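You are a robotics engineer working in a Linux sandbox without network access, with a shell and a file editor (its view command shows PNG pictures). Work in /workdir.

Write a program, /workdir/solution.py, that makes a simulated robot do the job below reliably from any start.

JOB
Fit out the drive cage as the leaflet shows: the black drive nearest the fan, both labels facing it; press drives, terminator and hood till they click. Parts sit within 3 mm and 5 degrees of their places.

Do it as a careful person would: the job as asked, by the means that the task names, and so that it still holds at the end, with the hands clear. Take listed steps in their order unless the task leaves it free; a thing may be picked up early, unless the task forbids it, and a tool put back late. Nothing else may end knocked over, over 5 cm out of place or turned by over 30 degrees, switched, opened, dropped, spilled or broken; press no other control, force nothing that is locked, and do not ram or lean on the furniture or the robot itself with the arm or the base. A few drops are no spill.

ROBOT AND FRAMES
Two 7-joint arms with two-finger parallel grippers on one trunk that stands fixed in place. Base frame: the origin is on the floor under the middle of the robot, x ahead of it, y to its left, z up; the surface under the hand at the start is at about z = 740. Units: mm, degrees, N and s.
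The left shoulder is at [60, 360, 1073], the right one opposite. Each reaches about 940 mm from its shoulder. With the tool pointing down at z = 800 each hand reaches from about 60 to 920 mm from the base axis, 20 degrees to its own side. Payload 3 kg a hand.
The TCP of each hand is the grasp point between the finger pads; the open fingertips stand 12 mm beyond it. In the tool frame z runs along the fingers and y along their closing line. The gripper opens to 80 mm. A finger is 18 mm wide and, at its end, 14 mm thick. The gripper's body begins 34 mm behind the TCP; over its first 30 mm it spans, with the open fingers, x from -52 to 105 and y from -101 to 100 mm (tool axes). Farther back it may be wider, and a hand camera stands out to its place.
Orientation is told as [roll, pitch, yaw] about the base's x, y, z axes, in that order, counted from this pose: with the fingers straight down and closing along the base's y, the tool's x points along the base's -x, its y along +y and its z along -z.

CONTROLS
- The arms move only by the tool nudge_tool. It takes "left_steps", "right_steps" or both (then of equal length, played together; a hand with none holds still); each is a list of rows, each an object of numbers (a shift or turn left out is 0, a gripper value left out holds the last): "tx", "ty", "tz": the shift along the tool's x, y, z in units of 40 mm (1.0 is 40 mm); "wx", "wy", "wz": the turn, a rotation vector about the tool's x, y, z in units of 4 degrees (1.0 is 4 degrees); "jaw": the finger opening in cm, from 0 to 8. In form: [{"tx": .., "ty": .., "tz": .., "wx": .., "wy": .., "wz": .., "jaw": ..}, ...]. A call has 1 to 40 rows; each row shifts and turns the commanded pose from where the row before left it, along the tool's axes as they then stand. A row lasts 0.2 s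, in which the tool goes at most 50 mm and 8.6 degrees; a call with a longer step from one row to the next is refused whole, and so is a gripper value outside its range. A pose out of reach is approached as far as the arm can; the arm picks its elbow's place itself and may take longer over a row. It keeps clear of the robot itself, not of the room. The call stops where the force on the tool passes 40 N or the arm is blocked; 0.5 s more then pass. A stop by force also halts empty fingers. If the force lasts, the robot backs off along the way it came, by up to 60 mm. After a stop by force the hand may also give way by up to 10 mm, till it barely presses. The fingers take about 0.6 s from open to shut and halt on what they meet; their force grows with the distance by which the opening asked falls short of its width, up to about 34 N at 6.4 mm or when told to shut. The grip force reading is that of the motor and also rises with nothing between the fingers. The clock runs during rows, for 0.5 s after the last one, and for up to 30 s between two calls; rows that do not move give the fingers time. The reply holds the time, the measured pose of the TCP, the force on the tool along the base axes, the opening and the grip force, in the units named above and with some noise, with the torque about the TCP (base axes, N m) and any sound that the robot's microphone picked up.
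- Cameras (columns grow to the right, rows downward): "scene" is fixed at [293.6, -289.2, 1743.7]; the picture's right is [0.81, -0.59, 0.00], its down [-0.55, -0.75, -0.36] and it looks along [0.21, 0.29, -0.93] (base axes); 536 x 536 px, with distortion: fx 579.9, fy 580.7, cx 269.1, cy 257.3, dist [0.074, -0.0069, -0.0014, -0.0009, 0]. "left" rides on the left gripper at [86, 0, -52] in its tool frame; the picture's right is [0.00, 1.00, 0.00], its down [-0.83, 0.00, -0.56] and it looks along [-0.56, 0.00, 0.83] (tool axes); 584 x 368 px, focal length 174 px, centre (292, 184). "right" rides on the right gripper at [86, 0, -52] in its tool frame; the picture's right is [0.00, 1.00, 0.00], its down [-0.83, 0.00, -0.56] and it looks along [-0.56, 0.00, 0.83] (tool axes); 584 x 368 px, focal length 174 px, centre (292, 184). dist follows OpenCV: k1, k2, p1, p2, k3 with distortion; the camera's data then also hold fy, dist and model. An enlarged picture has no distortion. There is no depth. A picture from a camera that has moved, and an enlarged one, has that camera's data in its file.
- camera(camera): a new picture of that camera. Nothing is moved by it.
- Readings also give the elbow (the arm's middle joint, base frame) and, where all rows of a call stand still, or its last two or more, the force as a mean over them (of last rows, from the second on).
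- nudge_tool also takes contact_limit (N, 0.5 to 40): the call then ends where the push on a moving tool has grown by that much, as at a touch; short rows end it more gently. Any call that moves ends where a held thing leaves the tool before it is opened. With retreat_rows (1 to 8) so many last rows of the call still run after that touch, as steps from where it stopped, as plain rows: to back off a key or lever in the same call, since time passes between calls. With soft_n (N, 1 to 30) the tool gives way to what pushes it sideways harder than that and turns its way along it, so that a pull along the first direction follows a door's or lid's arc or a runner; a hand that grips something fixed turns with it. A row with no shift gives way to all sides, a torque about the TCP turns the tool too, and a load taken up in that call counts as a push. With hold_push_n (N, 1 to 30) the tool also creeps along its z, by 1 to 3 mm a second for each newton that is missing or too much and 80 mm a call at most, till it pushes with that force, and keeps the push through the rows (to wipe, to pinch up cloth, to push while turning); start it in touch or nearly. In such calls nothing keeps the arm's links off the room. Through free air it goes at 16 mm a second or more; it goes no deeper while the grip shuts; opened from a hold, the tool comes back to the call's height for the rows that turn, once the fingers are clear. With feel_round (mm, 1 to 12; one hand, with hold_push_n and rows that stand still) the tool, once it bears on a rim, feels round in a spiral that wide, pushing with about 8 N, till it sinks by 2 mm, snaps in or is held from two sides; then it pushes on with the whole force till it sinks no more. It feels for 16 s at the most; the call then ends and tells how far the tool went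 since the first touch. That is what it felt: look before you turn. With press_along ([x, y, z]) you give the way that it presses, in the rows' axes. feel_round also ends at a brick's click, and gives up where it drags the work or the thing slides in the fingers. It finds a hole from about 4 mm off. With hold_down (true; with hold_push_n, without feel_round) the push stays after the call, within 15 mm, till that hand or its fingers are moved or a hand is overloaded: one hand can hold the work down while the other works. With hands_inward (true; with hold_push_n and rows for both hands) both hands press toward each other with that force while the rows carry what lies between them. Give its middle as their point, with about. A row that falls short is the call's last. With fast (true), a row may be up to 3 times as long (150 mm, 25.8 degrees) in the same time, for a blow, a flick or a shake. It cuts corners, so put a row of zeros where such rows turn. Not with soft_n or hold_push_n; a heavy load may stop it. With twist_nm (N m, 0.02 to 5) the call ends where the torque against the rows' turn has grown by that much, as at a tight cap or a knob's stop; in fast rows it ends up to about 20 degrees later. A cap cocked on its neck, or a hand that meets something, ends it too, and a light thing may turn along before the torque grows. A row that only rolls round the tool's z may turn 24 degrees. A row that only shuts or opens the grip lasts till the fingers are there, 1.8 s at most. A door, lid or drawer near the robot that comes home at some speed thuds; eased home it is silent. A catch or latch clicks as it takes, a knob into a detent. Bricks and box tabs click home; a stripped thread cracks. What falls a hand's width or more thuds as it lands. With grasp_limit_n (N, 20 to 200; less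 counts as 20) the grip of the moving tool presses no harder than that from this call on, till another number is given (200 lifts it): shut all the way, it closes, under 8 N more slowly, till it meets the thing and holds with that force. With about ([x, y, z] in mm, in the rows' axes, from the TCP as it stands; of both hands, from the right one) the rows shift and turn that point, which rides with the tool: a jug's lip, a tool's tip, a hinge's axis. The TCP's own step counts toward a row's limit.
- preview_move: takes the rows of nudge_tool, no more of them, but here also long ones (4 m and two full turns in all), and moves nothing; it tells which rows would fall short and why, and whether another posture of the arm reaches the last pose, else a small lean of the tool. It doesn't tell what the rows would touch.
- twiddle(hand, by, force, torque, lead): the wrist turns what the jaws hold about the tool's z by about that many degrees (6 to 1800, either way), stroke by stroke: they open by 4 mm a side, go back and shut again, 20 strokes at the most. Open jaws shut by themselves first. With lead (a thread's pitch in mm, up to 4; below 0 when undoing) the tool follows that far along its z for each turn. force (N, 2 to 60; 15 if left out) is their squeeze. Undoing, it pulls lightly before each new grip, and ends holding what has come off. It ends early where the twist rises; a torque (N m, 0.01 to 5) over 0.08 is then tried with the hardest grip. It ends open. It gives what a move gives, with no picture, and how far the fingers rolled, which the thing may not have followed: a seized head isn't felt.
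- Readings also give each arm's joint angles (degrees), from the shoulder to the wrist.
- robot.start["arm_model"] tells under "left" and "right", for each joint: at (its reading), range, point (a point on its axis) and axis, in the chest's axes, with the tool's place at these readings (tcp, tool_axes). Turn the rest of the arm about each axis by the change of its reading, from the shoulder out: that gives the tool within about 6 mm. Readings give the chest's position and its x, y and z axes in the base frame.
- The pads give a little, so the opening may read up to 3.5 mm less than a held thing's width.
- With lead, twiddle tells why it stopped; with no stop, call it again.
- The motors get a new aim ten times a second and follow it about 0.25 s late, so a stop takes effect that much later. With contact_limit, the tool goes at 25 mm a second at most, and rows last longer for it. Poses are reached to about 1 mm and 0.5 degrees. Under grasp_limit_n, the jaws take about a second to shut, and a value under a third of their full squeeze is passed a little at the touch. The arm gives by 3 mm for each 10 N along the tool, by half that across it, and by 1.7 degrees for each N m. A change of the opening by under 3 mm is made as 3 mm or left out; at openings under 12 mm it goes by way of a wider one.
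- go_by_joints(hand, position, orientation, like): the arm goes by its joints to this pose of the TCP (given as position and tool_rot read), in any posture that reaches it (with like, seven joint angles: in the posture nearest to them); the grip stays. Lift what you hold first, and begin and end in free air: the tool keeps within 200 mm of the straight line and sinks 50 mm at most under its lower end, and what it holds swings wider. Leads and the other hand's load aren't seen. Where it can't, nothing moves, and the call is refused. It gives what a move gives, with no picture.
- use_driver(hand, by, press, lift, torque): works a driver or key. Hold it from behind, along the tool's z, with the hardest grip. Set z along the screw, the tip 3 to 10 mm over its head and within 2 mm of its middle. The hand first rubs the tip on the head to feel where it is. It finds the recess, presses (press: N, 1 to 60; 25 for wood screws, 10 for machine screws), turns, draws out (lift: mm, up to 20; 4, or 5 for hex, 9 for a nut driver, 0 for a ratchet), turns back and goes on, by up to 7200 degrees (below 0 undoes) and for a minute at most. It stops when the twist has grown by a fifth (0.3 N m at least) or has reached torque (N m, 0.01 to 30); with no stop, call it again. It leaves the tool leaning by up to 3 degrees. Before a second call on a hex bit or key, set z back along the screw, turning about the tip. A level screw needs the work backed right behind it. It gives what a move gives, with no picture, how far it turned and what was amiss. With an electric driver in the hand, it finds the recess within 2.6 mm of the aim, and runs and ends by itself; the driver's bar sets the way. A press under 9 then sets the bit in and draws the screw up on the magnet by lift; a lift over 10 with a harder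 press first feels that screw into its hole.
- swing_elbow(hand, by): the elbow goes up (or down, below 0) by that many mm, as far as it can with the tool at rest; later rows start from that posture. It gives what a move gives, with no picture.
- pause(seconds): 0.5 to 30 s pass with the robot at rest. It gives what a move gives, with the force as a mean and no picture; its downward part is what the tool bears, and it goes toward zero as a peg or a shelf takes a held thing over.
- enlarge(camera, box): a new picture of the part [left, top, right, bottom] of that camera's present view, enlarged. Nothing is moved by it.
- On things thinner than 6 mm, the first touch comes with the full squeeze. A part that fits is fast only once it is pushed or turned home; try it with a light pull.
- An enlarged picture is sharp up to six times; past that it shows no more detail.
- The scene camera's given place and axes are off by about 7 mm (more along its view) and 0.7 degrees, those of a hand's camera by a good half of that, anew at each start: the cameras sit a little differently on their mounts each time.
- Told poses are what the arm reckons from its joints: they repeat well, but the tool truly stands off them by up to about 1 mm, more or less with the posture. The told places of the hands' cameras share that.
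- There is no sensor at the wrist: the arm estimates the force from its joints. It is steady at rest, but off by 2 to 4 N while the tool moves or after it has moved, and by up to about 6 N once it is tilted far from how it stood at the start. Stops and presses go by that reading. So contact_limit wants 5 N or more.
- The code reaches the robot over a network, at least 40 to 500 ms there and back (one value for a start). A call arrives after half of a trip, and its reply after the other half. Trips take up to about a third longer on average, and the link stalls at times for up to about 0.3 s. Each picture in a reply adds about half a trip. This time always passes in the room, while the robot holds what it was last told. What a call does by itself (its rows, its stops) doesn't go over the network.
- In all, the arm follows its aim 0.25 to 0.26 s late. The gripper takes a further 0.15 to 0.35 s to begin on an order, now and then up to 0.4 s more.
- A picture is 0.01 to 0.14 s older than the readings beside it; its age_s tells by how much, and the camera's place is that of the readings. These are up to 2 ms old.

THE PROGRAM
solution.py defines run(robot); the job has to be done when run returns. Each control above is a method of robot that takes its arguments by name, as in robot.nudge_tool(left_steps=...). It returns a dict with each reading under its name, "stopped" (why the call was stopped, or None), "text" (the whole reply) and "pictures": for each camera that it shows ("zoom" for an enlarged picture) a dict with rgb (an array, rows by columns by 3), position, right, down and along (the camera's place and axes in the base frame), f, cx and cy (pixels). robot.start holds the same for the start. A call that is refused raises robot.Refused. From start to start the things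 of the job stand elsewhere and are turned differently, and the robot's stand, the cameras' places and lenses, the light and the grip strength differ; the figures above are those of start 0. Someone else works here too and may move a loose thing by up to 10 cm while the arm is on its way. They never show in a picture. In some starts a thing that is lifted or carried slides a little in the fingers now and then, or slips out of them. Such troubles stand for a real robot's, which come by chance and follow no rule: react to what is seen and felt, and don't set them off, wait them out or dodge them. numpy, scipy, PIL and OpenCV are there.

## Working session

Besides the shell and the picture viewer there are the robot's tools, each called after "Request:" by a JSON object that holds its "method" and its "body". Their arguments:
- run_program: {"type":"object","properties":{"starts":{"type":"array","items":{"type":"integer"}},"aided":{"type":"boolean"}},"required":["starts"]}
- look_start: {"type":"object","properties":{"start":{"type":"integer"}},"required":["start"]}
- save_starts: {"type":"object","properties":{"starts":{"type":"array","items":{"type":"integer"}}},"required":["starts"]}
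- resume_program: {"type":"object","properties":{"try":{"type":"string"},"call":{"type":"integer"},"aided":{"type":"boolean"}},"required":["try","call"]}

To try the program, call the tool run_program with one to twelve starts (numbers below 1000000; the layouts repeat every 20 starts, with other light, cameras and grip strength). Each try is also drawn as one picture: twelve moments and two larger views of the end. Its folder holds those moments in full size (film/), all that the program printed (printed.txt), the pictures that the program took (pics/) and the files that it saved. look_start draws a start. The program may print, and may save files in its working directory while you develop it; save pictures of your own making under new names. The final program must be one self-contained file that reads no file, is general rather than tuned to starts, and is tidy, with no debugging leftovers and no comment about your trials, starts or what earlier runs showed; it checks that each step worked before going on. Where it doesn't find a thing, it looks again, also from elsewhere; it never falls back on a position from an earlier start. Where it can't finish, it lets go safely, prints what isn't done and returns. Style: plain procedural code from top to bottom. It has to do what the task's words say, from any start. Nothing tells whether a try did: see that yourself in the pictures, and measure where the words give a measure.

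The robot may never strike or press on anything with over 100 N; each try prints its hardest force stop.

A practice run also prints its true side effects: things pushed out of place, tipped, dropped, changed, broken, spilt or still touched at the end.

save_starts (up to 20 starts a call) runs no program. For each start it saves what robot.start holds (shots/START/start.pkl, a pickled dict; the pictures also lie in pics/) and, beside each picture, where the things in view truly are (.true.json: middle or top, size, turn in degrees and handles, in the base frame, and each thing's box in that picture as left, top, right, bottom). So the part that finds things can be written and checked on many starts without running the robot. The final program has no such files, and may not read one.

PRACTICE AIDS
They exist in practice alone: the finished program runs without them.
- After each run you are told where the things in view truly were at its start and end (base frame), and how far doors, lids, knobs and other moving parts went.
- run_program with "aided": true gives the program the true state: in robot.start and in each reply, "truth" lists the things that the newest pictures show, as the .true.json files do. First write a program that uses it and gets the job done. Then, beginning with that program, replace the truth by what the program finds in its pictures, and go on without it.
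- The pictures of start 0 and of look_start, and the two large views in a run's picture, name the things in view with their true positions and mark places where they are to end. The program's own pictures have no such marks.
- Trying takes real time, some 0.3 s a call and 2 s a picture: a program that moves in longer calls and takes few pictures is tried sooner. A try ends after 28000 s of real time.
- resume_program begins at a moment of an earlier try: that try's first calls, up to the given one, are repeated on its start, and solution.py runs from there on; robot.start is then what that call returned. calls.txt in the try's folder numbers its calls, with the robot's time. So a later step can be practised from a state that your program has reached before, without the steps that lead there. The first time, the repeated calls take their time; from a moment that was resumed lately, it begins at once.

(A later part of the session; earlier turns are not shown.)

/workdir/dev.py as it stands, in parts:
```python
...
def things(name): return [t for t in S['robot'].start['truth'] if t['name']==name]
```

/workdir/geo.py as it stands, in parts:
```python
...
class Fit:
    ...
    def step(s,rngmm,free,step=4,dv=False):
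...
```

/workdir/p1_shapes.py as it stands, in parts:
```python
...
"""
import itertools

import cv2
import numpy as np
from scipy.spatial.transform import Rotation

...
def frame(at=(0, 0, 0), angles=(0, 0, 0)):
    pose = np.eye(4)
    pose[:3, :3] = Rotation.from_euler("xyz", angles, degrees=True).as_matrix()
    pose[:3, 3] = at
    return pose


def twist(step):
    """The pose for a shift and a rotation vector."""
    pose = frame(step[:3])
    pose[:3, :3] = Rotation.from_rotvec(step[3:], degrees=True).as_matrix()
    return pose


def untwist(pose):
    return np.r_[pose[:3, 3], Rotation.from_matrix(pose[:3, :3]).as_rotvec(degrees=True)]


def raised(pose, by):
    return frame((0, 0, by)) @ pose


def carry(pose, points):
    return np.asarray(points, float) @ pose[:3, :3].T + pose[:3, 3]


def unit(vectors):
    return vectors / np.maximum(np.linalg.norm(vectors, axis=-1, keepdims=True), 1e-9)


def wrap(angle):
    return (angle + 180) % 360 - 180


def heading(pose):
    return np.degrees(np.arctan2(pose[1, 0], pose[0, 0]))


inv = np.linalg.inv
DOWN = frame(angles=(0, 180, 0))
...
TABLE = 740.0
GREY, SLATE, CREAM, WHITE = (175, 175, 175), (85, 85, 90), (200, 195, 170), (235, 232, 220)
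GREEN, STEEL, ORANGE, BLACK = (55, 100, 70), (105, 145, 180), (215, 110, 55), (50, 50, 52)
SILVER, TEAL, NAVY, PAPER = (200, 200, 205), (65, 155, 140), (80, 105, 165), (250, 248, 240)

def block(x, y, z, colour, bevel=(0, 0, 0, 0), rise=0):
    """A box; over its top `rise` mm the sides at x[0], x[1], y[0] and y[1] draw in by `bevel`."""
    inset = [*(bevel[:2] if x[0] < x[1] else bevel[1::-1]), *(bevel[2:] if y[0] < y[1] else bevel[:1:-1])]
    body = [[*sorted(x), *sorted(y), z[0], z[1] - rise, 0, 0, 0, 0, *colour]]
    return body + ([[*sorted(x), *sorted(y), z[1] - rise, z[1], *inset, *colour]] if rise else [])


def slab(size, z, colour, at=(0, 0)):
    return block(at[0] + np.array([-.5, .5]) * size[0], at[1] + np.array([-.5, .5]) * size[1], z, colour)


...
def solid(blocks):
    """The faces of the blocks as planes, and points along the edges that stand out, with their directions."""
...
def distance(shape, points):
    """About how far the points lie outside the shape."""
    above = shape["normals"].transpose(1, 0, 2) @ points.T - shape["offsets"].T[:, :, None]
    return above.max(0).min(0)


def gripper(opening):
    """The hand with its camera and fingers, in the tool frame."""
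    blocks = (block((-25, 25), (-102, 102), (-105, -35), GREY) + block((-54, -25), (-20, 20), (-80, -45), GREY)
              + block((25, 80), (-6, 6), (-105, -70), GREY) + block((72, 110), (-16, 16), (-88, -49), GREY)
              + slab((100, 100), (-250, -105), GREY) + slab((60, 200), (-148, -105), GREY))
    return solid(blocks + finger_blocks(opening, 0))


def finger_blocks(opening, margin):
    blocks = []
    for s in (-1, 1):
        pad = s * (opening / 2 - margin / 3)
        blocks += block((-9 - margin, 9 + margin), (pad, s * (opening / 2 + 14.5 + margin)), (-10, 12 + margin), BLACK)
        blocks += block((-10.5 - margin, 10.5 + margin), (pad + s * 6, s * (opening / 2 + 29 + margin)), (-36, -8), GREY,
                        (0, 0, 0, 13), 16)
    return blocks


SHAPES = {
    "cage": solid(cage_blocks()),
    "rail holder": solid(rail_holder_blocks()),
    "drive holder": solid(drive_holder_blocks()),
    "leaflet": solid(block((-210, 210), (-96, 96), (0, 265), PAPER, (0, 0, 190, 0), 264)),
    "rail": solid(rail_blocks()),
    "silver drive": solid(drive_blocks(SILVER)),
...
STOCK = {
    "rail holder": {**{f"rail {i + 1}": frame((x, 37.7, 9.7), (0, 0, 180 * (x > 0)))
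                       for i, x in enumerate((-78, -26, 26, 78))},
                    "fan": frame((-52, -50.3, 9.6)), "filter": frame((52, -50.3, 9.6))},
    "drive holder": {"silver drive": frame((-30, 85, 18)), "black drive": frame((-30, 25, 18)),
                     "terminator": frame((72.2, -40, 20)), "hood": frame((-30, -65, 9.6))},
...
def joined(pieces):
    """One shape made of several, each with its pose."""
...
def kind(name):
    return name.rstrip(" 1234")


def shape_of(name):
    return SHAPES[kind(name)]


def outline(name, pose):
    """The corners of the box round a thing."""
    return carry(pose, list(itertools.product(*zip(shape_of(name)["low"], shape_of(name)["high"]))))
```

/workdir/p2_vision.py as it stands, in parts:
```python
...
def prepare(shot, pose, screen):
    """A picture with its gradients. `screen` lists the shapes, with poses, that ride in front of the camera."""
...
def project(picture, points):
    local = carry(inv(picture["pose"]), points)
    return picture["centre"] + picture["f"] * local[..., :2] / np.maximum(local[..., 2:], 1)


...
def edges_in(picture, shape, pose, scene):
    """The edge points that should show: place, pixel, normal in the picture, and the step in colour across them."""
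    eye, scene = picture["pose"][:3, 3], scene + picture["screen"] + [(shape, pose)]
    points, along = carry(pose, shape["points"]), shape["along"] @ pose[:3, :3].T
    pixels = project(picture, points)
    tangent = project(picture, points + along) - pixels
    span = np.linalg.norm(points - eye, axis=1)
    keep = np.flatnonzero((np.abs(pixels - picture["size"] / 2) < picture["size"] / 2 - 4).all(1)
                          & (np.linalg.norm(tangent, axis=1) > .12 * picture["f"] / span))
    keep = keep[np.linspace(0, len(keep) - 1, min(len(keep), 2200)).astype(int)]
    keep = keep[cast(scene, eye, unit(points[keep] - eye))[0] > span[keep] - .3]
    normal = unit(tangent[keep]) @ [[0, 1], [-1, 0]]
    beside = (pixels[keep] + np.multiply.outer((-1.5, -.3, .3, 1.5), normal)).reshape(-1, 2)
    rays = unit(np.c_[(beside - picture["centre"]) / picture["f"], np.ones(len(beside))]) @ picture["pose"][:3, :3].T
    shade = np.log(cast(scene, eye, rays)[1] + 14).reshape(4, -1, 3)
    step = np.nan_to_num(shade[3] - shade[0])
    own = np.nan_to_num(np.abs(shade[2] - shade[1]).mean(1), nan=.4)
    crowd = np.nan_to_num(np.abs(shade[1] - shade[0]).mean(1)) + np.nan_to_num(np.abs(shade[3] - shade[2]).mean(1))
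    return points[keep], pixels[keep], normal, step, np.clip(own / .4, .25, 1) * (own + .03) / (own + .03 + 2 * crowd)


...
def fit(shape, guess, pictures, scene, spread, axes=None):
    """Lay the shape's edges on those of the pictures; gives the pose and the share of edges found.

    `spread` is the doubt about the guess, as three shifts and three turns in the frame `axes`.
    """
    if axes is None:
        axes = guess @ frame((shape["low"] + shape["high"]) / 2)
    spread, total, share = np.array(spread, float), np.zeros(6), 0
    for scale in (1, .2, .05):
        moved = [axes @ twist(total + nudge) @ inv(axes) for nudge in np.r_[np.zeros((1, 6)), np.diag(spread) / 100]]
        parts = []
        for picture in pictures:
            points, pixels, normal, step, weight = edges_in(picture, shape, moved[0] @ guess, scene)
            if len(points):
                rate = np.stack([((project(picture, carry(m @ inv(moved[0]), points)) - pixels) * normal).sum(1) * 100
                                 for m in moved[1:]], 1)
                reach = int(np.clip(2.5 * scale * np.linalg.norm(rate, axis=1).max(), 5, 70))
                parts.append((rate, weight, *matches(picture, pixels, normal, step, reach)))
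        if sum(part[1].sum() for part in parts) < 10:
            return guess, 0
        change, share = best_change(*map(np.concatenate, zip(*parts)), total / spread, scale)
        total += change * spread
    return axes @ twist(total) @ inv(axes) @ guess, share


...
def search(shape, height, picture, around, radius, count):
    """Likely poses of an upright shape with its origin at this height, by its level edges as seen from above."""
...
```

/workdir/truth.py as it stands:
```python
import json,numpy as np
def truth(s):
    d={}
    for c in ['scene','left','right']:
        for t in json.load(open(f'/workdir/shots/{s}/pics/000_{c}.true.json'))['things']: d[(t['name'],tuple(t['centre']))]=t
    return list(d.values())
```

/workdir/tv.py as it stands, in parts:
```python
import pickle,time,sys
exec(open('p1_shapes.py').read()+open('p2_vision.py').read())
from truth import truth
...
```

```bash
cd /workdir && python3 - <<'EOF'
s=open('p1_shapes.py').read()
s=s.replace('''    "leaflet": solid(block((-210, 210), (-96, 96), (0, 265), PAPER, (0, 0, 190, 0), 264)),\n''','')
s=s.replace('import itertools\n','import functools\nimport itertools\n')
a=s.index('def gripper(opening):');b=s.index('def finger_blocks')
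s=s[:a]+'''@functools.cache
def gripper(opening):
    """The hand with its camera and fingers, in the tool frame; all but the fingers with some room to spare."""
    blocks = (slab((54, 208), (-105, -33), GREY) + block((-57, -25), (-23, 23), (-83, -42), GREY)
              + block((25, 80), (-9, 9), (-108, -67), GREY) + block((69, 113), (-19, 19), (-91, -46), GREY)
              + slab((100, 100), (-250, -105), GREY) + slab((64, 204), (-148, -105), GREY))
    return solid(blocks + finger_blocks(opening, 0))


'''+s[b:]
s=s.replace("STEEL, ORANGE, BLACK = (55, 100, 70), (105, 145, 180), (215, 110, 55), (50, 50, 52)","STEEL, ORANGE, BLACK = (60, 90, 70), (110, 142, 165), (200, 100, 48), (55, 55, 56)")
s=s.replace("(200, 200, 205), (65, 155, 140), (80, 105, 165), (250, 248, 240)","(185, 185, 185), (75, 145, 130), (85, 110, 155), (235, 232, 225)")
s=s.replace("(200, 195, 170), (235, 232, 220)","(190, 186, 165), (210, 207, 195)")
open('p1_shapes.py','w').write(s)
s=open('p2_vision.py').read()
s=s.replace('''    keep = np.flatnonzero((np.abs(pixels - picture["size"] / 2) < picture["size"] / 2 - 4).all(1)
                          & (np.linalg.norm(tangent, axis=1) > .12 * picture["f"] / span))
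''','''    square = np.minimum(np.linalg.norm(tangent, axis=1) * span / picture["f"], 1)
    keep = np.flatnonzero((np.abs(pixels - picture["size"] / 2) < picture["size"] / 2 - 4).all(1) & (square > .1))
''')
s=s.replace('''    return points[keep], pixels[keep], normal, step, np.clip(own / .4, .25, 1) * (own + .03) / (own + .03 + 2 * crowd)
''','''    weight = square[keep] * np.clip(own / .4, .25, 1) * (own + .03) / (own + .03 + 2 * crowd)
    return points[keep], pixels[keep], normal, step, weight
''')
s=s.replace("for part in parts) < 10:","for part in parts) < 6:")
open('p2_vision.py','w').write(s)
EOF
cat > p3_motion.py <<'EOF'


# --------------------------------------------------------------------------------------------- motion

NOW = {}  # the robot and its latest readings
ARMS = {"left": dict(side=1), "right": dict(side=-1)}
WORLD = {}  # the pose of each thing that is not in a hand


class Trouble(Exception):
    """A step did not go as planned."""


def call(control, **arguments):
    reply = getattr(NOW["robot"], control)(**arguments)
    NOW.update(reply)
    NOW["clicks"] += "click" in str(reply.get("sound", ""))
    return reply


def tool(hand):
    return frame(NOW[hand + "_position"], NOW[hand + "_tool_rot"]) @ DOWN


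def camera_pose(shot):
    pose = frame(shot["position"])
    pose[:3, :3] = Rotation.from_matrix(np.transpose([shot["right"], shot["down"], shot["along"]])).as_matrix()
    return pose


def wake(robot):
    NOW.update(robot.start, robot=robot, clicks=0)
    WORLD.clear()
    for hand, arm in ARMS.items():
        shot = robot.start["pictures"][hand]
        shoulder = NOW["chest position"] + np.dot(robot.start["arm_model"][hand]["point"][0], NOW["chest axes"])
        arm.update(aim=tool(hand), shoulder=shoulder, camera=inv(tool(hand)) @ camera_pose(shot), mount=np.eye(4),
                   lens={key: shot[key] for key in ("f", "cx", "cy")}, size=np.array(shot["rgb"].shape[1::-1]),
                   held=None, grip=None)


def posture(hand, pose):
    """The arm at this tool pose, elbow up: elbow, wrist, the span from shoulder to wrist and the last joint's angle."""
    shoulder, axis = ARMS[hand]["shoulder"], pose[:3, 2]
    forearm = unit(pose[:3, 3] - shoulder)
    for _ in range(4):
        out = unit(forearm - axis * (forearm @ axis))
        wrist = pose[:3, 3] - 207 * axis - 88 * out
        span, way = np.linalg.norm(wrist - shoulder), unit(wrist - shoulder)
        near, up = (span ** 2 + 326.6 ** 2 - 392.8 ** 2) / (2 * span), unit((0, 0, 1) - way * way[2])
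        elbow = shoulder + near * way + np.sqrt(max(326.6 ** 2 - near ** 2, 0)) * up
        forearm = unit(wrist - elbow - 82 * up)
    turn = -ARMS[hand]["side"] * np.degrees(np.arctan2(out @ pose[:3, 1], -out @ pose[:3, 0]))
    return elbow, wrist, span, wrap(turn + 45) - 45


def within_reach(hand, pose, span=706):
    """The pose, drawn level towards the shoulder as far as the arm needs."""
    for _ in range(3):
        inward = unit((ARMS[hand]["shoulder"] - pose[:3, 3]) * (1, 1, 0))
        pose = frame(inward * max(posture(hand, pose)[2] - span, 0)) @ pose
    return pose


def stance(hand, pose):
    """Position, roll, pitch and yaw, with the yaw counted within the wrist's range."""
    roll, pitch, yaw = Rotation.from_matrix((pose @ DOWN)[:3, :3]).as_euler("xyz", degrees=True)
    x, y, _ = pose[:3, 3] - ARMS[hand]["shoulder"]
    middle = np.degrees(np.arctan2(y, x)) - 45 * ARMS[hand]["side"]
    return np.r_[pose[:3, 3], roll, pitch, middle + wrap(yaw - middle)]


def line(hand, start, goal, step=40, eased=True):
    """Poses one row apart from `start` to `goal`."""
    a, b = stance(hand, start), stance(hand, goal)
    rows = max(np.linalg.norm((b - a)[:3]) / step, np.abs(b - a)[3:].sum() / 7.5)
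    count = int(rows) + (3 if eased and rows > .3 else 1)
    pace = np.minimum(np.minimum(np.arange(count) + 1, count - np.arange(count)), 3 if eased else 1) / 3
    return [frame(s[:3], s[3:]) @ DOWN for s in a + np.outer(np.cumsum(pace) / pace.sum(), b - a)]


def follow(hand, poses, jaw=None, **options):
    """Take the tool through poses that are one row apart; tells why it stopped, if it did."""
    arm = ARMS[hand]
    for first in range(0, len(poses), 40):
        batch = poses[first:first + 40]
        steps = [untwist(inv(a) @ b) / (40, 40, 40, 4, 4, 4) for a, b in zip([arm["aim"]] + batch, batch)]
        rows = [dict(zip(("tx", "ty", "tz", "wx", "wy", "wz"), step.tolist())) for step in steps]
        if jaw is not None:
            rows[0]["jaw"] = jaw / 10
        stopped = call("nudge_tool", **{hand + "_steps": rows}, **options)["stopped"]
        arm["aim"] = tool(hand) if stopped else batch[-1]
        if stopped:
            return stopped
    return None


def glide(hand, poses, jaw=None):
    """A move through free air, which has to arrive."""
    stopped = follow(hand, poses, jaw)
    miss = untwist(inv(poses[-1]) @ tool(hand))
    if stopped or np.linalg.norm(miss[:3]) > 8 or np.linalg.norm(miss[3:]) > 4:
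        ARMS[hand]["aim"] = tool(hand)
        raise Trouble(f"the {hand} arm did not arrive ({stopped or 'out of reach'})")


def move(hand, goal, step=40, jaw=None):
    glide(hand, line(hand, ARMS[hand]["aim"], goal, step), jaw)


def creep(hand, goal, limit, step=4.5, **options):
    """A slow straight move that ends at a push of `limit`; tells why it stopped, if it did."""
    return follow(hand, line(hand, ARMS[hand]["aim"], goal, step, False), contact_limit=limit, **options)


def settle(hand, goal, tip):
    """Bring the point `tip` of the tool frame onto its place at `goal`, by the running mean of the arm's misses."""
    for count in (1, 2, 3, 4):
        miss = carry(goal, tip) - carry(tool(hand), tip)
        if np.linalg.norm(miss[:2]) < .3 and abs(miss[2]) < .6:
            return
        move(hand, frame(miss / max(count - .5, 1)) @ ARMS[hand]["aim"])


def jaws(hand, opening):
    follow(hand, [ARMS[hand]["aim"]], opening)
    follow(hand, [ARMS[hand]["aim"]] * 2)
    return NOW[hand + "_width"]


def aloft(hand, pose, load=None):
    """The pose, raised so that the hand and its load (name and grip) pass over all things."""
    points = gripper(80)["points"] if load is None else np.r_[gripper(80)["points"], outline(*load)]
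    top = max([outline(name, place)[:, 2].max() for name, place in WORLD.items()] + [TABLE + 165])
    return raised(pose, max(top + 22 - carry(pose, points)[:, 2].min(), 0))


def travel(hand, goal, jaw=None):
    """Up, across and down again, with the other arm out of the way."""
    arm = ARMS[hand]
    if not np.allclose(goal, parking(hand)):
        for other in ARMS:
            if other != hand:
                park(other)
    load = (arm["held"], arm["grip"]) if arm["held"] else None
    up, over = aloft(hand, arm["aim"], load), aloft(hand, goal, load)
    across = [within_reach(hand, aloft(hand, pose, load)) for pose in line(hand, up, over, 36)]
    poses = []
    for pose in line(hand, arm["aim"], within_reach(hand, up)) + across + line(hand, across[-1], goal):
        last = poses[-1] if poses else arm["aim"]
        if not np.allclose(last, pose, atol=1e-3):
            poses += line(hand, last, pose, 48, False)
    glide(hand, poses or [goal], jaw)


def parking(hand):
    side = ARMS[hand]["side"]
    return frame(ARMS[hand]["shoulder"] + (320, 140 * side, 77), (0, 0, 25 * side)) @ DOWN


def park(hand):
    if np.linalg.norm((ARMS[hand]["aim"] - parking(hand))[:3, 3]) > 20:
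        travel(hand, parking(hand))


def clearance(hand, pose, opening, things):
    """The least gap between the hand or forearm at this pose and the table or the things."""
    body = gripper(opening)
    elbow, wrist = posture(hand, pose)[:2]
    forearm = wrist + np.outer(np.linspace(0, 1, 9), elbow - wrist)
    points = carry(pose, body["points"][::3])
    gap = min(points[:, 2].min(), forearm[:, 2].min() - 65) - TABLE
    for name, place in things.items():
        shape = shape_of(name)
        gap = min(gap, distance(shape, carry(inv(place), points)).min(),
                  distance(shape, carry(inv(place), forearm)).min() - 65,
                  distance(body, carry(inv(pose) @ place, shape["points"][::2])).min())
    return gap
EOF
cat > p4_plan.py <<'EOF'


# -------------------------------------------------------------------------------------------- looking

SURE = .55  # the share of its edges that has to show for a thing to count as seen


def look(hand, points=None):
    """A picture from the hand's camera, enlarged to these points."""
    arm = ARMS[hand]
    zoom, middle = 1, arm["size"] / 2
    if points is not None:
        lens = dict(pose=tool(hand) @ arm["camera"] @ arm["mount"], f=arm["lens"]["f"],
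                    centre=np.array([arm["lens"]["cx"], arm["lens"]["cy"]]))
        pixels = np.clip(project(lens, points), 0, arm["size"])
        zoom = np.clip((arm["size"] / (np.ptp(pixels, axis=0) + 16)).min(), 1, 5)
        middle = (pixels.min(0) + pixels.max(0)) / 2
    if zoom < 1.1:
        shot = call("camera", camera=hand)["pictures"][hand]
    else:
        half = arm["size"] / zoom / 2
        middle = np.clip(middle, half, arm["size"] - half)
        shot = call("enlarge", camera=hand, box=np.r_[middle - half, middle + half].tolist())["pictures"]["zoom"]
    fingers = solid(finger_blocks(max(NOW[hand + "_width"], 0), 2))
    return prepare(shot, camera_pose(shot) @ arm["mount"], [(fingers, tool(hand))])


def scene_without(*names):
    """The shapes and poses of all other things, those in the hands too."""
    held = {arm["held"]: tool(hand) @ arm["grip"] for hand, arm in ARMS.items() if arm["held"]}
    return [(shape_of(name), pose) for name, pose in {**WORLD, **held}.items() if name not in names]


def viewpoint(hand, target, span, yaw=0, pitch=0):
    """A tool pose above all things with the target `span` from the camera, clear of the fingers in the picture."""
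    x, y, _ = target - ARMS[hand]["shoulder"]
    pose = frame(angles=(0, pitch, np.degrees(np.arctan2(y, x)) + yaw)) @ DOWN
    pose = frame(target - carry(pose, ARMS[hand]["camera"][:3, 3] + span * np.array([-.35, 0, .94]))) @ pose
    return within_reach(hand, aloft(hand, pose), 690)


def best_match(shape, guesses, picture, scene, spread=(4, 4, 3, .6, .6, 2)):
    fits = [fit(shape, guess, [picture], scene, spread) for guess in guesses]
    return max(fits, key=lambda result: result[1], default=(None, 0))


def discover(hand, name, shape, around):
    """Find a big thing that stands on the table somewhere round this spot, from one standpoint after another."""
    for shift, yaw in (((0, 0), 0), ((-40, 120), -25), ((-40, -120), 25), ((80, 0), 0)):
        spot = np.r_[np.add(around[:2], shift), TABLE]
        travel(hand, viewpoint(hand, spot, 480, yaw), 80)
        picture = look(hand)
        pose, share = best_match(shape, search(shape, TABLE, picture, spot, 280, 6), picture, [], (5, 5, 5, .6, .6, 2))
        if share > SURE - .15:
            pose, share = fit(shape, pose, [look(hand, carry(pose, shape["points"]))], [], (3, 3, 3, .6, .6, 1))
            if share > SURE - .05:
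                return pose
    raise Trouble(f"the {name} was not found")


def calibrate(hand):
    """Find how the camera sits on the hand: seen from several sides, the cage has to stay in one place."""
    cage, views = WORLD["cage"], []
    for yaw, pitch in ((0, 15), (-55, 0), (-35, -30), (0, 0), (35, -30), (55, 0)):
        travel(hand, viewpoint(hand, carry(cage, (10, -20, 90)), 270, yaw, pitch))
        picture = look(hand, carry(cage, SHAPES["cage"]["points"]))
        seen, share = fit(SHAPES["cage"], cage, [picture], scene_without("cage"), (6, 6, 6, 1.5, 1.5, 1.5))
        if share > SURE - .05:
            views.append((picture, seen))
    if len(views) < 4:
        raise Trouble("the cage did not show from enough sides")
    marks = SHAPES["cage"]["points"][::150]

    def misses(x):
        place = cage @ twist(x[6:])
        pixels = [project(picture, carry(seen, marks))
                  - project(dict(picture, pose=picture["pose"] @ twist(x[:6])), carry(place, marks))
                  for picture, seen in views]
        return np.r_[np.ravel(pixels) / 1.5, x[:6] / (4, 4, 6, .6, .6, .6), place[2, :2] / .002, (place[2, 3] - TABLE) / 1.5]

    x = least_squares(misses, np.zeros(12), loss="soft_l1").x
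    ARMS[hand]["mount"] = ARMS[hand]["mount"] @ twist(x[:6])
    WORLD["cage"] = upright(cage @ twist(x[6:]))


def upright(pose):
    return frame(pose[:3, 3], (0, 0, heading(pose)))


def take_stock(hand, holder, around):
    """Find a holder and those of its parts that are still to be fitted."""
    stock = {name: place for name, place in STOCK[holder].items() if name not in NOW["fitted"]}
    pieces = [(shape_of(name), place) for name, place in stock.items() if name != "hood"]
    WORLD[holder] = upright(discover(hand, holder, joined([(SHAPES[holder], np.eye(4))] + pieces), around))
    WORLD.update({name: WORLD[holder] @ place for name, place in stock.items()})
    travel(hand, viewpoint(hand, carry(WORLD[holder], (0, 0, 70)), 340))
    picture = look(hand, np.concatenate([outline(name, WORLD[name]) for name in (holder, *stock)]))
    for name in stock:
        WORLD[name], share = fit(shape_of(name), WORLD[name], [picture], scene_without(name), (2, 2, 1, 1, 1, 2))
        if share < SURE:
            seek(hand, name)


def seek(hand, name):
    """Search for a part round the place where it should be, from one side after another."""
    shape, last = shape_of(name), WORLD[name]
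    for yaw, span in ((0, 400), (-45, 420), (45, 420), (0, 520)):
        travel(hand, viewpoint(hand, last[:3, 3], span, yaw), 80)
        picture = look(hand, last[:3, 3] + np.array(list(itertools.product((-170, 170), (-170, 170), (0, 60)))))
        guesses = [last] + search(shape, TABLE + 6 - shape["low"][2], picture, last[:3, 3], 180, 10)
        pose, share = best_match(shape, guesses, picture, scene_without(name), (4, 4, 4, 3, 3, 3))
        if share > SURE - .1:
            pose, share = fit(shape, pose, [look(hand, outline(name, pose))], scene_without(name), (3, 3, 3, 3, 3, 3))
            if share > SURE:
                WORLD[name] = pose
                return
    raise Trouble(f"the {name} was not found")


# ------------------------------------------------------------------------------------------- planning

# For each kind of part: the middle of its top, how far below that the fingertips may reach, and the ways to take
# it, each as the yaw of the hand, the width between the pads and a penalty.
HANDLES = {
    "rail": ((-2, 0, 146), 18, ((90, 4, 0), (0, 26.8, 2))),
    "silver drive": ((0, 0, 147), 19, ((0, 26, 0),)),
    "black drive": ((0, 0, 147), 19, ((0, 26, 0),)),
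    "fan": ((0, 0, 102), 19, ((90, 29.4, 0),)),
    "filter": ((0, 0, 102), 19, ((90, 29.6, 0),)),
    "terminator": ((0, 0, 30), 22, ((0, 47.4, 0), (90, 15.5, 0))),
    "hood": ((0, 0, 54), 17, ((0, 11.7, 0), (90, 56.7, 1))),
}
PLAY = 12  # how much wider than a part the fingers stand beside it


def strain(hand, pose):
    """How awkward a pose is for the arm; infinite where the arm cannot take it."""
    span, turn = posture(hand, pose)[2:]
    spare = 164 - abs(turn + 45)
    if span > 706 or span < 300 or spare < 14:
        return np.inf
    return (max(span - 660, 0) / 30) ** 2 + (max(45 - spare, 0) / 20) ** 2


def plan(name, seats):
    """The easiest way to bring a part to one of its seats: hand, grip (the part in the tool frame), width and seat."""
    top, depth, ways = HANDLES[kind(name)]
    others = {other: pose for other, pose in WORLD.items() if other != name}
    options = []
    for (yaw, width, penalty), flip, pitch in itertools.product(ways, (0, 180), range(-55, 31, 5)):
        lean = np.radians(abs(pitch))
        at = np.add(top, (0, 0, 12 * np.cos(lean) + 9 * np.sin(lean) - depth))
        grip = inv(frame(at, (0, pitch, yaw + flip)) @ DOWN)
        for hand, seat in itertools.product(ARMS, seats):
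            poses = [WORLD[name] @ inv(grip), WORLD["cage"] @ seat @ inv(grip)]
            cost = penalty + abs(pitch) / 15 + (pitch / (12 if pitch > 0 else 25)) ** 2
            cost += sum(max(strain(hand, pose), strain(hand, aloft(hand, pose, (name, grip)))) for pose in poses)
            options.append((cost, hand, grip, width, seat, poses))
    for cost, hand, grip, width, seat, poses in sorted(options, key=lambda option: option[0]):
        if cost < np.inf and all(clearance(hand, pose, round(width + PLAY), others) > 1.2 for pose in poses):
            return hand, grip, width, seat
    raise Trouble(f"no arm can bring the {name} to its seat")
EOF
sed -i 's/^from scipy.spatial.transform import Rotation/from scipy.optimize import least_squares\nfrom scipy.spatial.transform import Rotation/' p1_shapes.py
cat > tp.py <<'EOF'
import pickle,time
exec(''.join(open(f).read() for f in('p1_shapes.py','p2_vision.py','p3_motion.py','p4_plan.py')))
from truth import truth
NAMES={'drive cage':'cage','rail holder':'rail holder','drive holder':'drive holder','silver disk drive':'silver drive','black disk drive':'black drive','fan cassette':'fan','dust filter':'filter','terminator':'terminator','cage hood':'hood'}
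def tpose(t):
    n=NAMES[t['name']];s=SHAPES[n];c=(s['low']+s['high'])/2
    return n,frame(t['centre'],(0,0,t['yaw']))@frame(-c)
class R: pass
def layout(s):
    r=R();r.start=pickle.load(open(f'shots/{s}/start.pkl','rb'));wake(r)
    T=dict(tpose(t) for t in truth(s) if t['name'] in NAMES)
    for h in STOCK:
        if h not in T:
            k=[k for k in STOCK[h] if k in T][0];T[h]=T[k]@inv(STOCK[h][k])
        for k,p in STOCK[h].items(): T.setdefault(k,T[h]@p)
    WORLD.update(T);return r
SEATS={'silver drive':[frame((0,25,19.3))],'black drive':[frame((0,-25,19.3))],'fan':[frame((0,-67.45,44.7),(0,0,a)) for a in(0,)],'filter':[frame((0,-86.8,44.7),(0,0,a)) for a in(0,)],'terminator':[frame((108.2,-87,21.5),(0,0,a)) for a in(0,)],'hood':[frame((0,0,136.8),(0,0,a)) for a in(0,180)]}
if __name__=='__main__':
  for s in range(20):
    r=layout(s);out=[];t0=time.time()
    if s==0: print([posture(h,tool(h)) for h in ARMS],r.start['left_joint angles'],r.start['right_joint angles'])
    slots=[frame((x,y,19.3),(0,0,180*(x>0))) for x in(-51.3,51.3) for y in(-25,25)]
    for n in ['rail 1','rail 2','rail 3','rail 4',*SEATS]:
        try:
            hand,grip,w,seat=plan(n,SEATS.get(n,slots))
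            a=stance(hand,inv(grip));out.append(f"{n[0]}{n[-1]}:{hand[0].upper()}{w:.0f}/{a[4]:.0f}/{max(posture(hand,aloft(hand,p@inv(grip),(n,grip)))[2] for p in (WORLD[n],WORLD['cage']@seat)):.0f}")
            WORLD[n]=WORLD['cage']@seat;slots=[x for x in slots if x is not seat]
        except Trouble: out.append(n+':NONE')
    print(s,f'{time.time()-t0:.0f}s',' '.join(out))
EOF
python3 tp.py
```

```text
[(array([ 174.20893966,  313.47014337, 1375.4439888 ]), array([ 527.03909653,  169.28845454, 1280.5       ]), np.float64(545.4332367467158), np.float64(22.227052077487997)), (array([  71.49737679, -359.63620455, 1399.4009654 ]), array([ 456.02356151, -350.73623912, 1319.7       ]), np.float64(466.58368067084376), np.float64(1.3258900145244183))] [17.8, 7.6, 4.6, 108.5, -0.7, 63.9, 22.7] [2.0, -12.6, -0.7, 126.4, -0.2, 66.2, 1.4]
0 2s r1:L4/-0/645 r2:L4/-0/654 r3:L4/-0/608 r4:R4/-0/657 se:R26/-0/550 be:R26/-0/557 fn:R29/-0/678 fr:R30/-0/602 terminator:NONE hd:R12/-0/511
1 2s r1:L4/-0/664 r2:L4/-10/672 r3:L4/-15/674 r4:R4/-20/677 se:R26/-0/681 be:R26/-0/639 fn:L29/-0/644 fr:L30/-0/629 tr:R47/-0/511 hd:R12/-0/636
2 2s r1:L4/-5/665 r2:L4/-15/673 r3:R4/-20/682 r4:R4/-10/681 se:R26/-0/690 be:R26/-0/645 fn:L29/-0/670 fr:L30/-0/656 tr:R47/-0/531 hd:R12/-0/644
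3 2s r1:L4/-0/652 r2:L4/-0/629 r3:L4/-0/676 r4:L4/-5/679 se:R26/-0/676 be:R26/-0/693 fn:L29/-10/677 fr:L30/10/695 terminator:NONE hd:R12/-0/653
4 2s r1:L4/-0/646 r2:L4/-5/672 r3:R4/-0/653 r4:R4/-0/621 se:R26/-0/539 be:R26/-0/541 fn:L29/-0/624 fr:L30/-0/608 tr:R47/-0/414 hd:R12/-0/509
5 2s r1:L4/-5/702 r2:L27/-15/678 r3:R4/-30/689 r4:R4/-25/679 se:R26/5/689 be:R26/-0/659 fn:R29/-20/698 fr:R30/-5/667 tr:R47/-0/700 hd:R12/-0/648
6 2s r1:L4/-0/656 r2:L4/-0/634 r3:L4/-0/570 r4:L4/-0/545 se:R26/-0/585 be:R26/-0/556 fn:L29/-0/621 fr:R30/-0/637 tr:R47/-0/581 hd:R12/-0/543
7 2s r1:L4/-0/578 r2:L4/-0/622 r3:L4/-0/623 r4:L4/-0/664 se:R26/-0/617 be:R26/-0/582 fn:L29/-0/549 fr:L30/-0/533 tr:R47/-0/436 hd:L12/-0/660
8 2s r1:L4/-0/627 r2:L4/-0/662 r3:L4/-10/675 r4:R4/-5/668 se:R26/-0/665 be:R26/-0/620 fn:L29/-0/623 fr:L30/-0/610 tr:R47/-0/509 hd:R12/-0/618
9 2s r1:L4/-0/581 r2:L4/-0/592 r3:L4/-0/680 r4:L4/-0/690 se:R26/-0/590 be:R26/-0/627 fn:L29/-0/612 fr:L30/-0/610 tr:R47/-0/595 hd:R12/-0/582
10 2s r1:L4/-0/567 r2:L4/-0/613 r3:L4/-0/589 r4:L4/-0/634 se:R26/-15/672 be:R26/-5/667 fn:L29/-0/523 fr:L30/-0/505 tr:R47/-0/534 hd:L12/-0/590
11 2s r1:L4/-0/649 r2:L4/-0/614 r3:L4/-5/678 r4:R4/-0/662 se:R26/-0/622 be:R26/-0/607 fn:R29/-5/671 fr:R30/-0/606 tr:R47/-0/667 hd:R12/-0/588
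12 2s r1:L4/-0/685 r2:L4/-10/689 r3:R4/-30/694 r4:R4/-20/685 se:R26/-0/632 be:R26/-0/649 fan:NONE fr:R30/-0/693 tr:R47/-0/674 hd:R12/-0/600
13 2s r1:L4/-0/596 r2:L4/-0/561 r3:L4/-0/537 r4:L4/-0/499 se:R26/-0/573 be:R26/5/610 fn:L29/-0/584 fr:L30/-0/600 terminator:NONE hd:L12/-0/597
14 2s r1:L4/-0/591 r2:L4/-0/612 r3:R4/-5/670 r4:R4/-0/647 se:R26/-0/544 be:R26/-0/565 fn:L29/-0/610 fr:L30/-0/604 tr:R47/-0/510 hd:R12/-0/519
15 2s r1:L4/-0/598 r2:L4/-0/590 r3:L4/-0/502 r4:L4/-0/492 se:R26/-0/638 be:R26/-0/598 fn:L29/-0/545 fr:R30/-0/691 tr:R47/-0/585 hd:L12/-0/659
16 2s r1:L4/-0/654 r2:L4/-0/642 r3:L4/-0/559 r4:R4/-0/652 se:R26/-0/509 be:R26/-0/541 fn:L29/-0/607 fr:L30/-0/614 tr:R47/-0/574 hd:R12/-0/487
17 2s r1:L4/-0/562 r2:L4/-0/604 r3:L4/-0/614 r4:L4/-0/653 se:R26/-0/572 be:R26/-0/536 fn:L29/-0/539 fr:L30/-0/523 tr:R47/-0/389 hd:R12/-0/525
18 2s r1:L4/-0/593 r2:L4/-0/605 r3:R4/-10/682 r4:R4/-0/661 se:R26/-0/567 be:R26/-0/604 fn:L29/-0/624 fr:L30/-0/621 tr:R47/-0/571 hd:R12/-0/558
19 2s r1:L4/-0/667 r2:L4/-10/673 r3:R4/-25/691 r4:R4/-10/680 se:R26/-0/629 be:R26/-0/629 fan:NONE fr:R30/-0/673 tr:R47/-0/680 hd:R12/-0/579
```

```bash
cd /workdir && cat > tp2.py <<'EOF'
from tp import *
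import tp
def why(s,name,done):
    layout(s);slots=[frame((x,y,19.3),(0,0,180*(x>0))) for x in(-51.3,51.3) for y in(-25,25)]
    for i in range(4): WORLD[f'rail {i+1}']=WORLD['cage']@slots[i]
    for n in done: WORLD[n]=WORLD['cage']@SEATS[n][0]
    print('layout',s,name,'cage',WORLD['cage'][:3,3].round(),round(heading(WORLD['cage'])),'part',WORLD[name][:3,3].round(),round(heading(WORLD[name])))
    top,depth,ways=HANDLES[name];others={o:p for o,p in WORLD.items() if o!=name};res=[]
    for (yaw,width,pen),flip,pitch in itertools.product(ways,(0,180),range(-55,31,5)):
        lean=np.radians(abs(pitch));at=np.add(top,(0,0,12*np.cos(lean)+9*np.sin(lean)-depth));grip=inv(frame(at,(0,pitch,yaw+flip))@DOWN)
        for hand,turn in itertools.product(ARMS,(0,180)):
            poses=[WORLD[name]@inv(grip),WORLD['cage']@SEATS[name][0]@frame(angles=(0,0,turn))@inv(grip)]
            sp=[max(posture(hand,p)[2],posture(hand,aloft(hand,p,(name,grip)))[2]) for p in poses];q=[posture(hand,p)[3] for p in poses]
            if max(sp)<722:
                c=[clearance(hand,p,round(width+PLAY),others) for p in poses]
                if min(c)>-3: res.append((abs(pitch),hand,turn,width,flip,pitch,np.round(sp),np.round(q),np.round(c,1)))
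    for r in sorted(res,key=lambda r:r[0])[:10]: print('  ',*r[1:])
D=['silver drive','black drive']
for s in(0,3,13): why(s,'terminator',D+['fan','filter'])
for s in(12,19): why(s,'fan',D)
EOF
python3 tp2.py
```

```text
layout 0 terminator cage [ 588. -104.  740.] 69 part [ 528. -429.  760.] -93
   right 180 47.4 0 0 [395. 644.] [  85. -222.] [8.9 1.6]
   right 0 47.4 180 0 [395. 644.] [ -95. -222.] [8.9 1.6]
   right 180 47.4 0 -5 [395. 658.] [  97. -219.] [8.9 8. ]
   right 0 47.4 180 -5 [398. 658.] [-107. -219.] [8.8 8. ]
   right 180 47.4 0 -10 [398. 673.] [ 109. -217.] [2.7 7.8]
   right 0 47.4 180 -10 [403. 673.] [-117. -217.] [8.4 7.8]
   right 180 47.4 0 -15 [403. 687.] [ 119. -215.] [0.5 7.3]
   right 0 47.4 180 -15 [410. 687.] [-125. -215.] [7.7 7.3]
   right 180 47.4 0 -20 [408. 702.] [ 126. -214.] [0.5 6.5]
   right 0 47.4 180 -20 [417. 702.] [-132. -214.] [7.1 6.5]
layout 3 terminator cage [689.  14. 740.] 74 part [ 660. -314.  760.] -85
layout 13 terminator cage [555.  28. 740.] 94 part [ 539. -286.  760.] -85
   left 180 47.4 0 0 [722. 534.] [-32. -65.] [8.9 1.6]
   right 180 47.4 0 0 [406. 680.] [ 94. 127.] [8.9 1.6]
   left 0 47.4 180 0 [722. 534.] [-212.  -65.] [8.9 1.6]
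   right 0 47.4 180 0 [406. 680.] [-86. 127.] [8.9 1.6]
   left 180 47.4 0 -5 [707. 527.] [-34. -73.] [8.9 8. ]
   right 180 47.4 0 -5 [408. 692.] [105. 130.] [8.9 8. ]
   right 0 47.4 180 -5 [406. 692.] [-98. 130.] [8.9 8. ]
   left 180 47.4 0 -10 [694. 523.] [-37. -82.] [8.6 7.8]
   right 180 47.4 0 -10 [413. 704.] [115. 133.] [8.6 7.8]
   right 0 47.4 180 -10 [410. 704.] [-109.  133.] [8.5 7.8]
layout 12 fan cage [ 696. -127.  740.] 119 part [629. 243. 750.] -92
   right 180 29.4 180 15 [721. 620.] [-123. -191.] [23.1  0.2]
   right 180 29.4 180 20 [710. 603.] [-118. -193.] [22.6 -2.5]
layout 19 fan cage [ 673. -124.  740.] 104 part [602. 262. 750.] -103
   left 0 29.4 0 15 [548. 716.] [  -2. -123.] [23.3  0.2]
   left 180 29.4 180 15 [432. 716.] [-185. -123.] [23.9  0.2]
   left 0 29.4 0 20 [567. 705.] [  -2. -119.] [21.7 -2.5]
   left 180 29.4 180 20 [414. 705.] [-192. -119.] [22.6 -2.5]
   right 180 29.4 180 20 [720. 583.] [-105. -169.] [22.6 -2.5]
```

```bash
cd /workdir && cat > tp3.py <<'EOF'
from tp import *
def opts(name,src,dst):
    top,depth,ways=HANDLES[name];others={o:p for o,p in WORLD.items() if o!=name};res=[]
    for (yaw,width,pen),flip,pitch in itertools.product(ways,(0,180),range(-40,31,5)):
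        lean=np.radians(abs(pitch));at=np.add(top,(0,0,12*np.cos(lean)+9*np.sin(lean)-depth));grip=inv(frame(at,(0,pitch,yaw+flip))@DOWN)
        for hand in ARMS:
            poses=[src@inv(grip),dst@inv(grip)]
            cost=pen+abs(pitch)/15+(pitch/(12 if pitch>0 else 25))**2+sum(max(strain(hand,p),strain(hand,aloft(hand,p,(name,grip)))) for p in poses)
            if cost<np.inf: res.append((round(cost,1),hand,pitch,width,poses,others))
    for r in sorted(res,key=lambda r:r[0]):
        if all(clearance(r[1],p,round(r[3]+PLAY),r[5])>1.2 for p in r[4]): return r[:4]
def why(s,name,done,spots):
    layout(s);slots=[frame((x,y,19.3),(0,0,180*(x>0))) for x in(-51.3,51.3) for y in(-25,25)]
    for i in range(4): WORLD[f'rail {i+1}']=WORLD['cage']@slots[i]
    for n in done: WORLD[n]=WORLD['cage']@SEATS[n][0]
    print('layout',s,name)
    for at,yaw in spots:
        m=WORLD['rail holder']@frame(at,(0,0,yaw))
        print('  ',at,yaw,opts(name,WORLD[name],m),opts(name,m,WORLD['cage']@SEATS[name][0]))
D=['silver drive','black drive']
for s in(0,3,13): why(s,'terminator',D+['fan','filter'],[((x,-50.3,31.4),y) for x in(52,68) for y in(90,-90)])
for s in(12,19,5): why(s,'fan',D,[((62,-13,9.5),0),((62,-13,9.5),180),((62,-76,9.5),0),((62,-76,9.5),180)])
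EOF
python3 tp3.py | sed 's/np.float64//g'
```

```text
layout 0 terminator
   (52, -50.3, 31.4) 90 (0.0, 'right', 0, 47.4) ((0.3), 'left', 0, 47.4)
   (52, -50.3, 31.4) -90 (0.0, 'right', 0, 47.4) ((0.3), 'left', 0, 47.4)
   (68, -50.3, 31.4) 90 (0.0, 'right', 0, 47.4) ((0.3), 'left', 0, 47.4)
   (68, -50.3, 31.4) -90 (0.0, 'right', 0, 47.4) ((0.3), 'left', 0, 47.4)
layout 3 terminator
   (52, -50.3, 31.4) 90 ((3.1), 'right', -20, 15.5) ((2.8), 'left', -5, 47.4)
   (52, -50.3, 31.4) -90 ((3.3), 'right', -20, 47.4) ((2.7), 'left', -5, 47.4)
   (68, -50.3, 31.4) 90 ((2.4), 'right', -15, 15.5) ((2.7), 'left', -5, 47.4)
   (68, -50.3, 31.4) -90 ((2.5), 'right', -15, 47.4) ((2.7), 'left', -5, 47.4)
layout 13 terminator
   (52, -50.3, 31.4) 90 ((1.0), 'right', -10, 15.5) ((1.1), 'left', 0, 47.4)
   (52, -50.3, 31.4) -90 ((1.4), 'right', -10, 15.5) (0.0, 'left', 0, 47.4)
   (68, -50.3, 31.4) 90 ((0.5), 'right', -5, 15.5) ((0.9), 'left', 0, 47.4)
   (68, -50.3, 31.4) -90 ((0.9), 'right', -5, 47.4) (0.0, 'left', 0, 47.4)
layout 12 fan
   (62, -13, 9.5) 0 (0.0, 'left', 0, 29.4) ((2.5), 'right', 0, 29.4)
   (62, -13, 9.5) 180 (0.0, 'left', 0, 29.4) ((1.1), 'right', -10, 29.4)
   (62, -76, 9.5) 0 (0.0, 'left', 0, 29.4) ((0.2), 'right', 0, 29.4)
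   (62, -76, 9.5) 180 (0.0, 'left', 0, 29.4) ((0.2), 'right', 0, 29.4)
layout 19 fan
   (62, -13, 9.5) 0 (0.0, 'left', 0, 29.4) ((0.3), 'right', 0, 29.4)
   (62, -13, 9.5) 180 ((0.1), 'left', 0, 29.4) ((0.3), 'right', 0, 29.4)
   (62, -76, 9.5) 0 (0.0, 'left', 0, 29.4) (0.0, 'right', 0, 29.4)
   (62, -76, 9.5) 180 ((0.1), 'left', 0, 29.4) (0.0, 'right', 0, 29.4)
layout 5 fan
   (62, -13, 9.5) 0 (0.0, 'left', 0, 29.4) ((1.0), 'right', -10, 29.4)
   (62, -13, 9.5) 180 (0.0, 'left', 0, 29.4) ((1.4), 'right', 5, 29.4)
   (62, -76, 9.5) 0 (0.0, 'left', 0, 29.4) (0.0, 'right', 0, 29.4)
   (62, -76, 9.5) 180 (0.0, 'left', 0, 29.4) (0.0, 'right', 0, 29.4)
```

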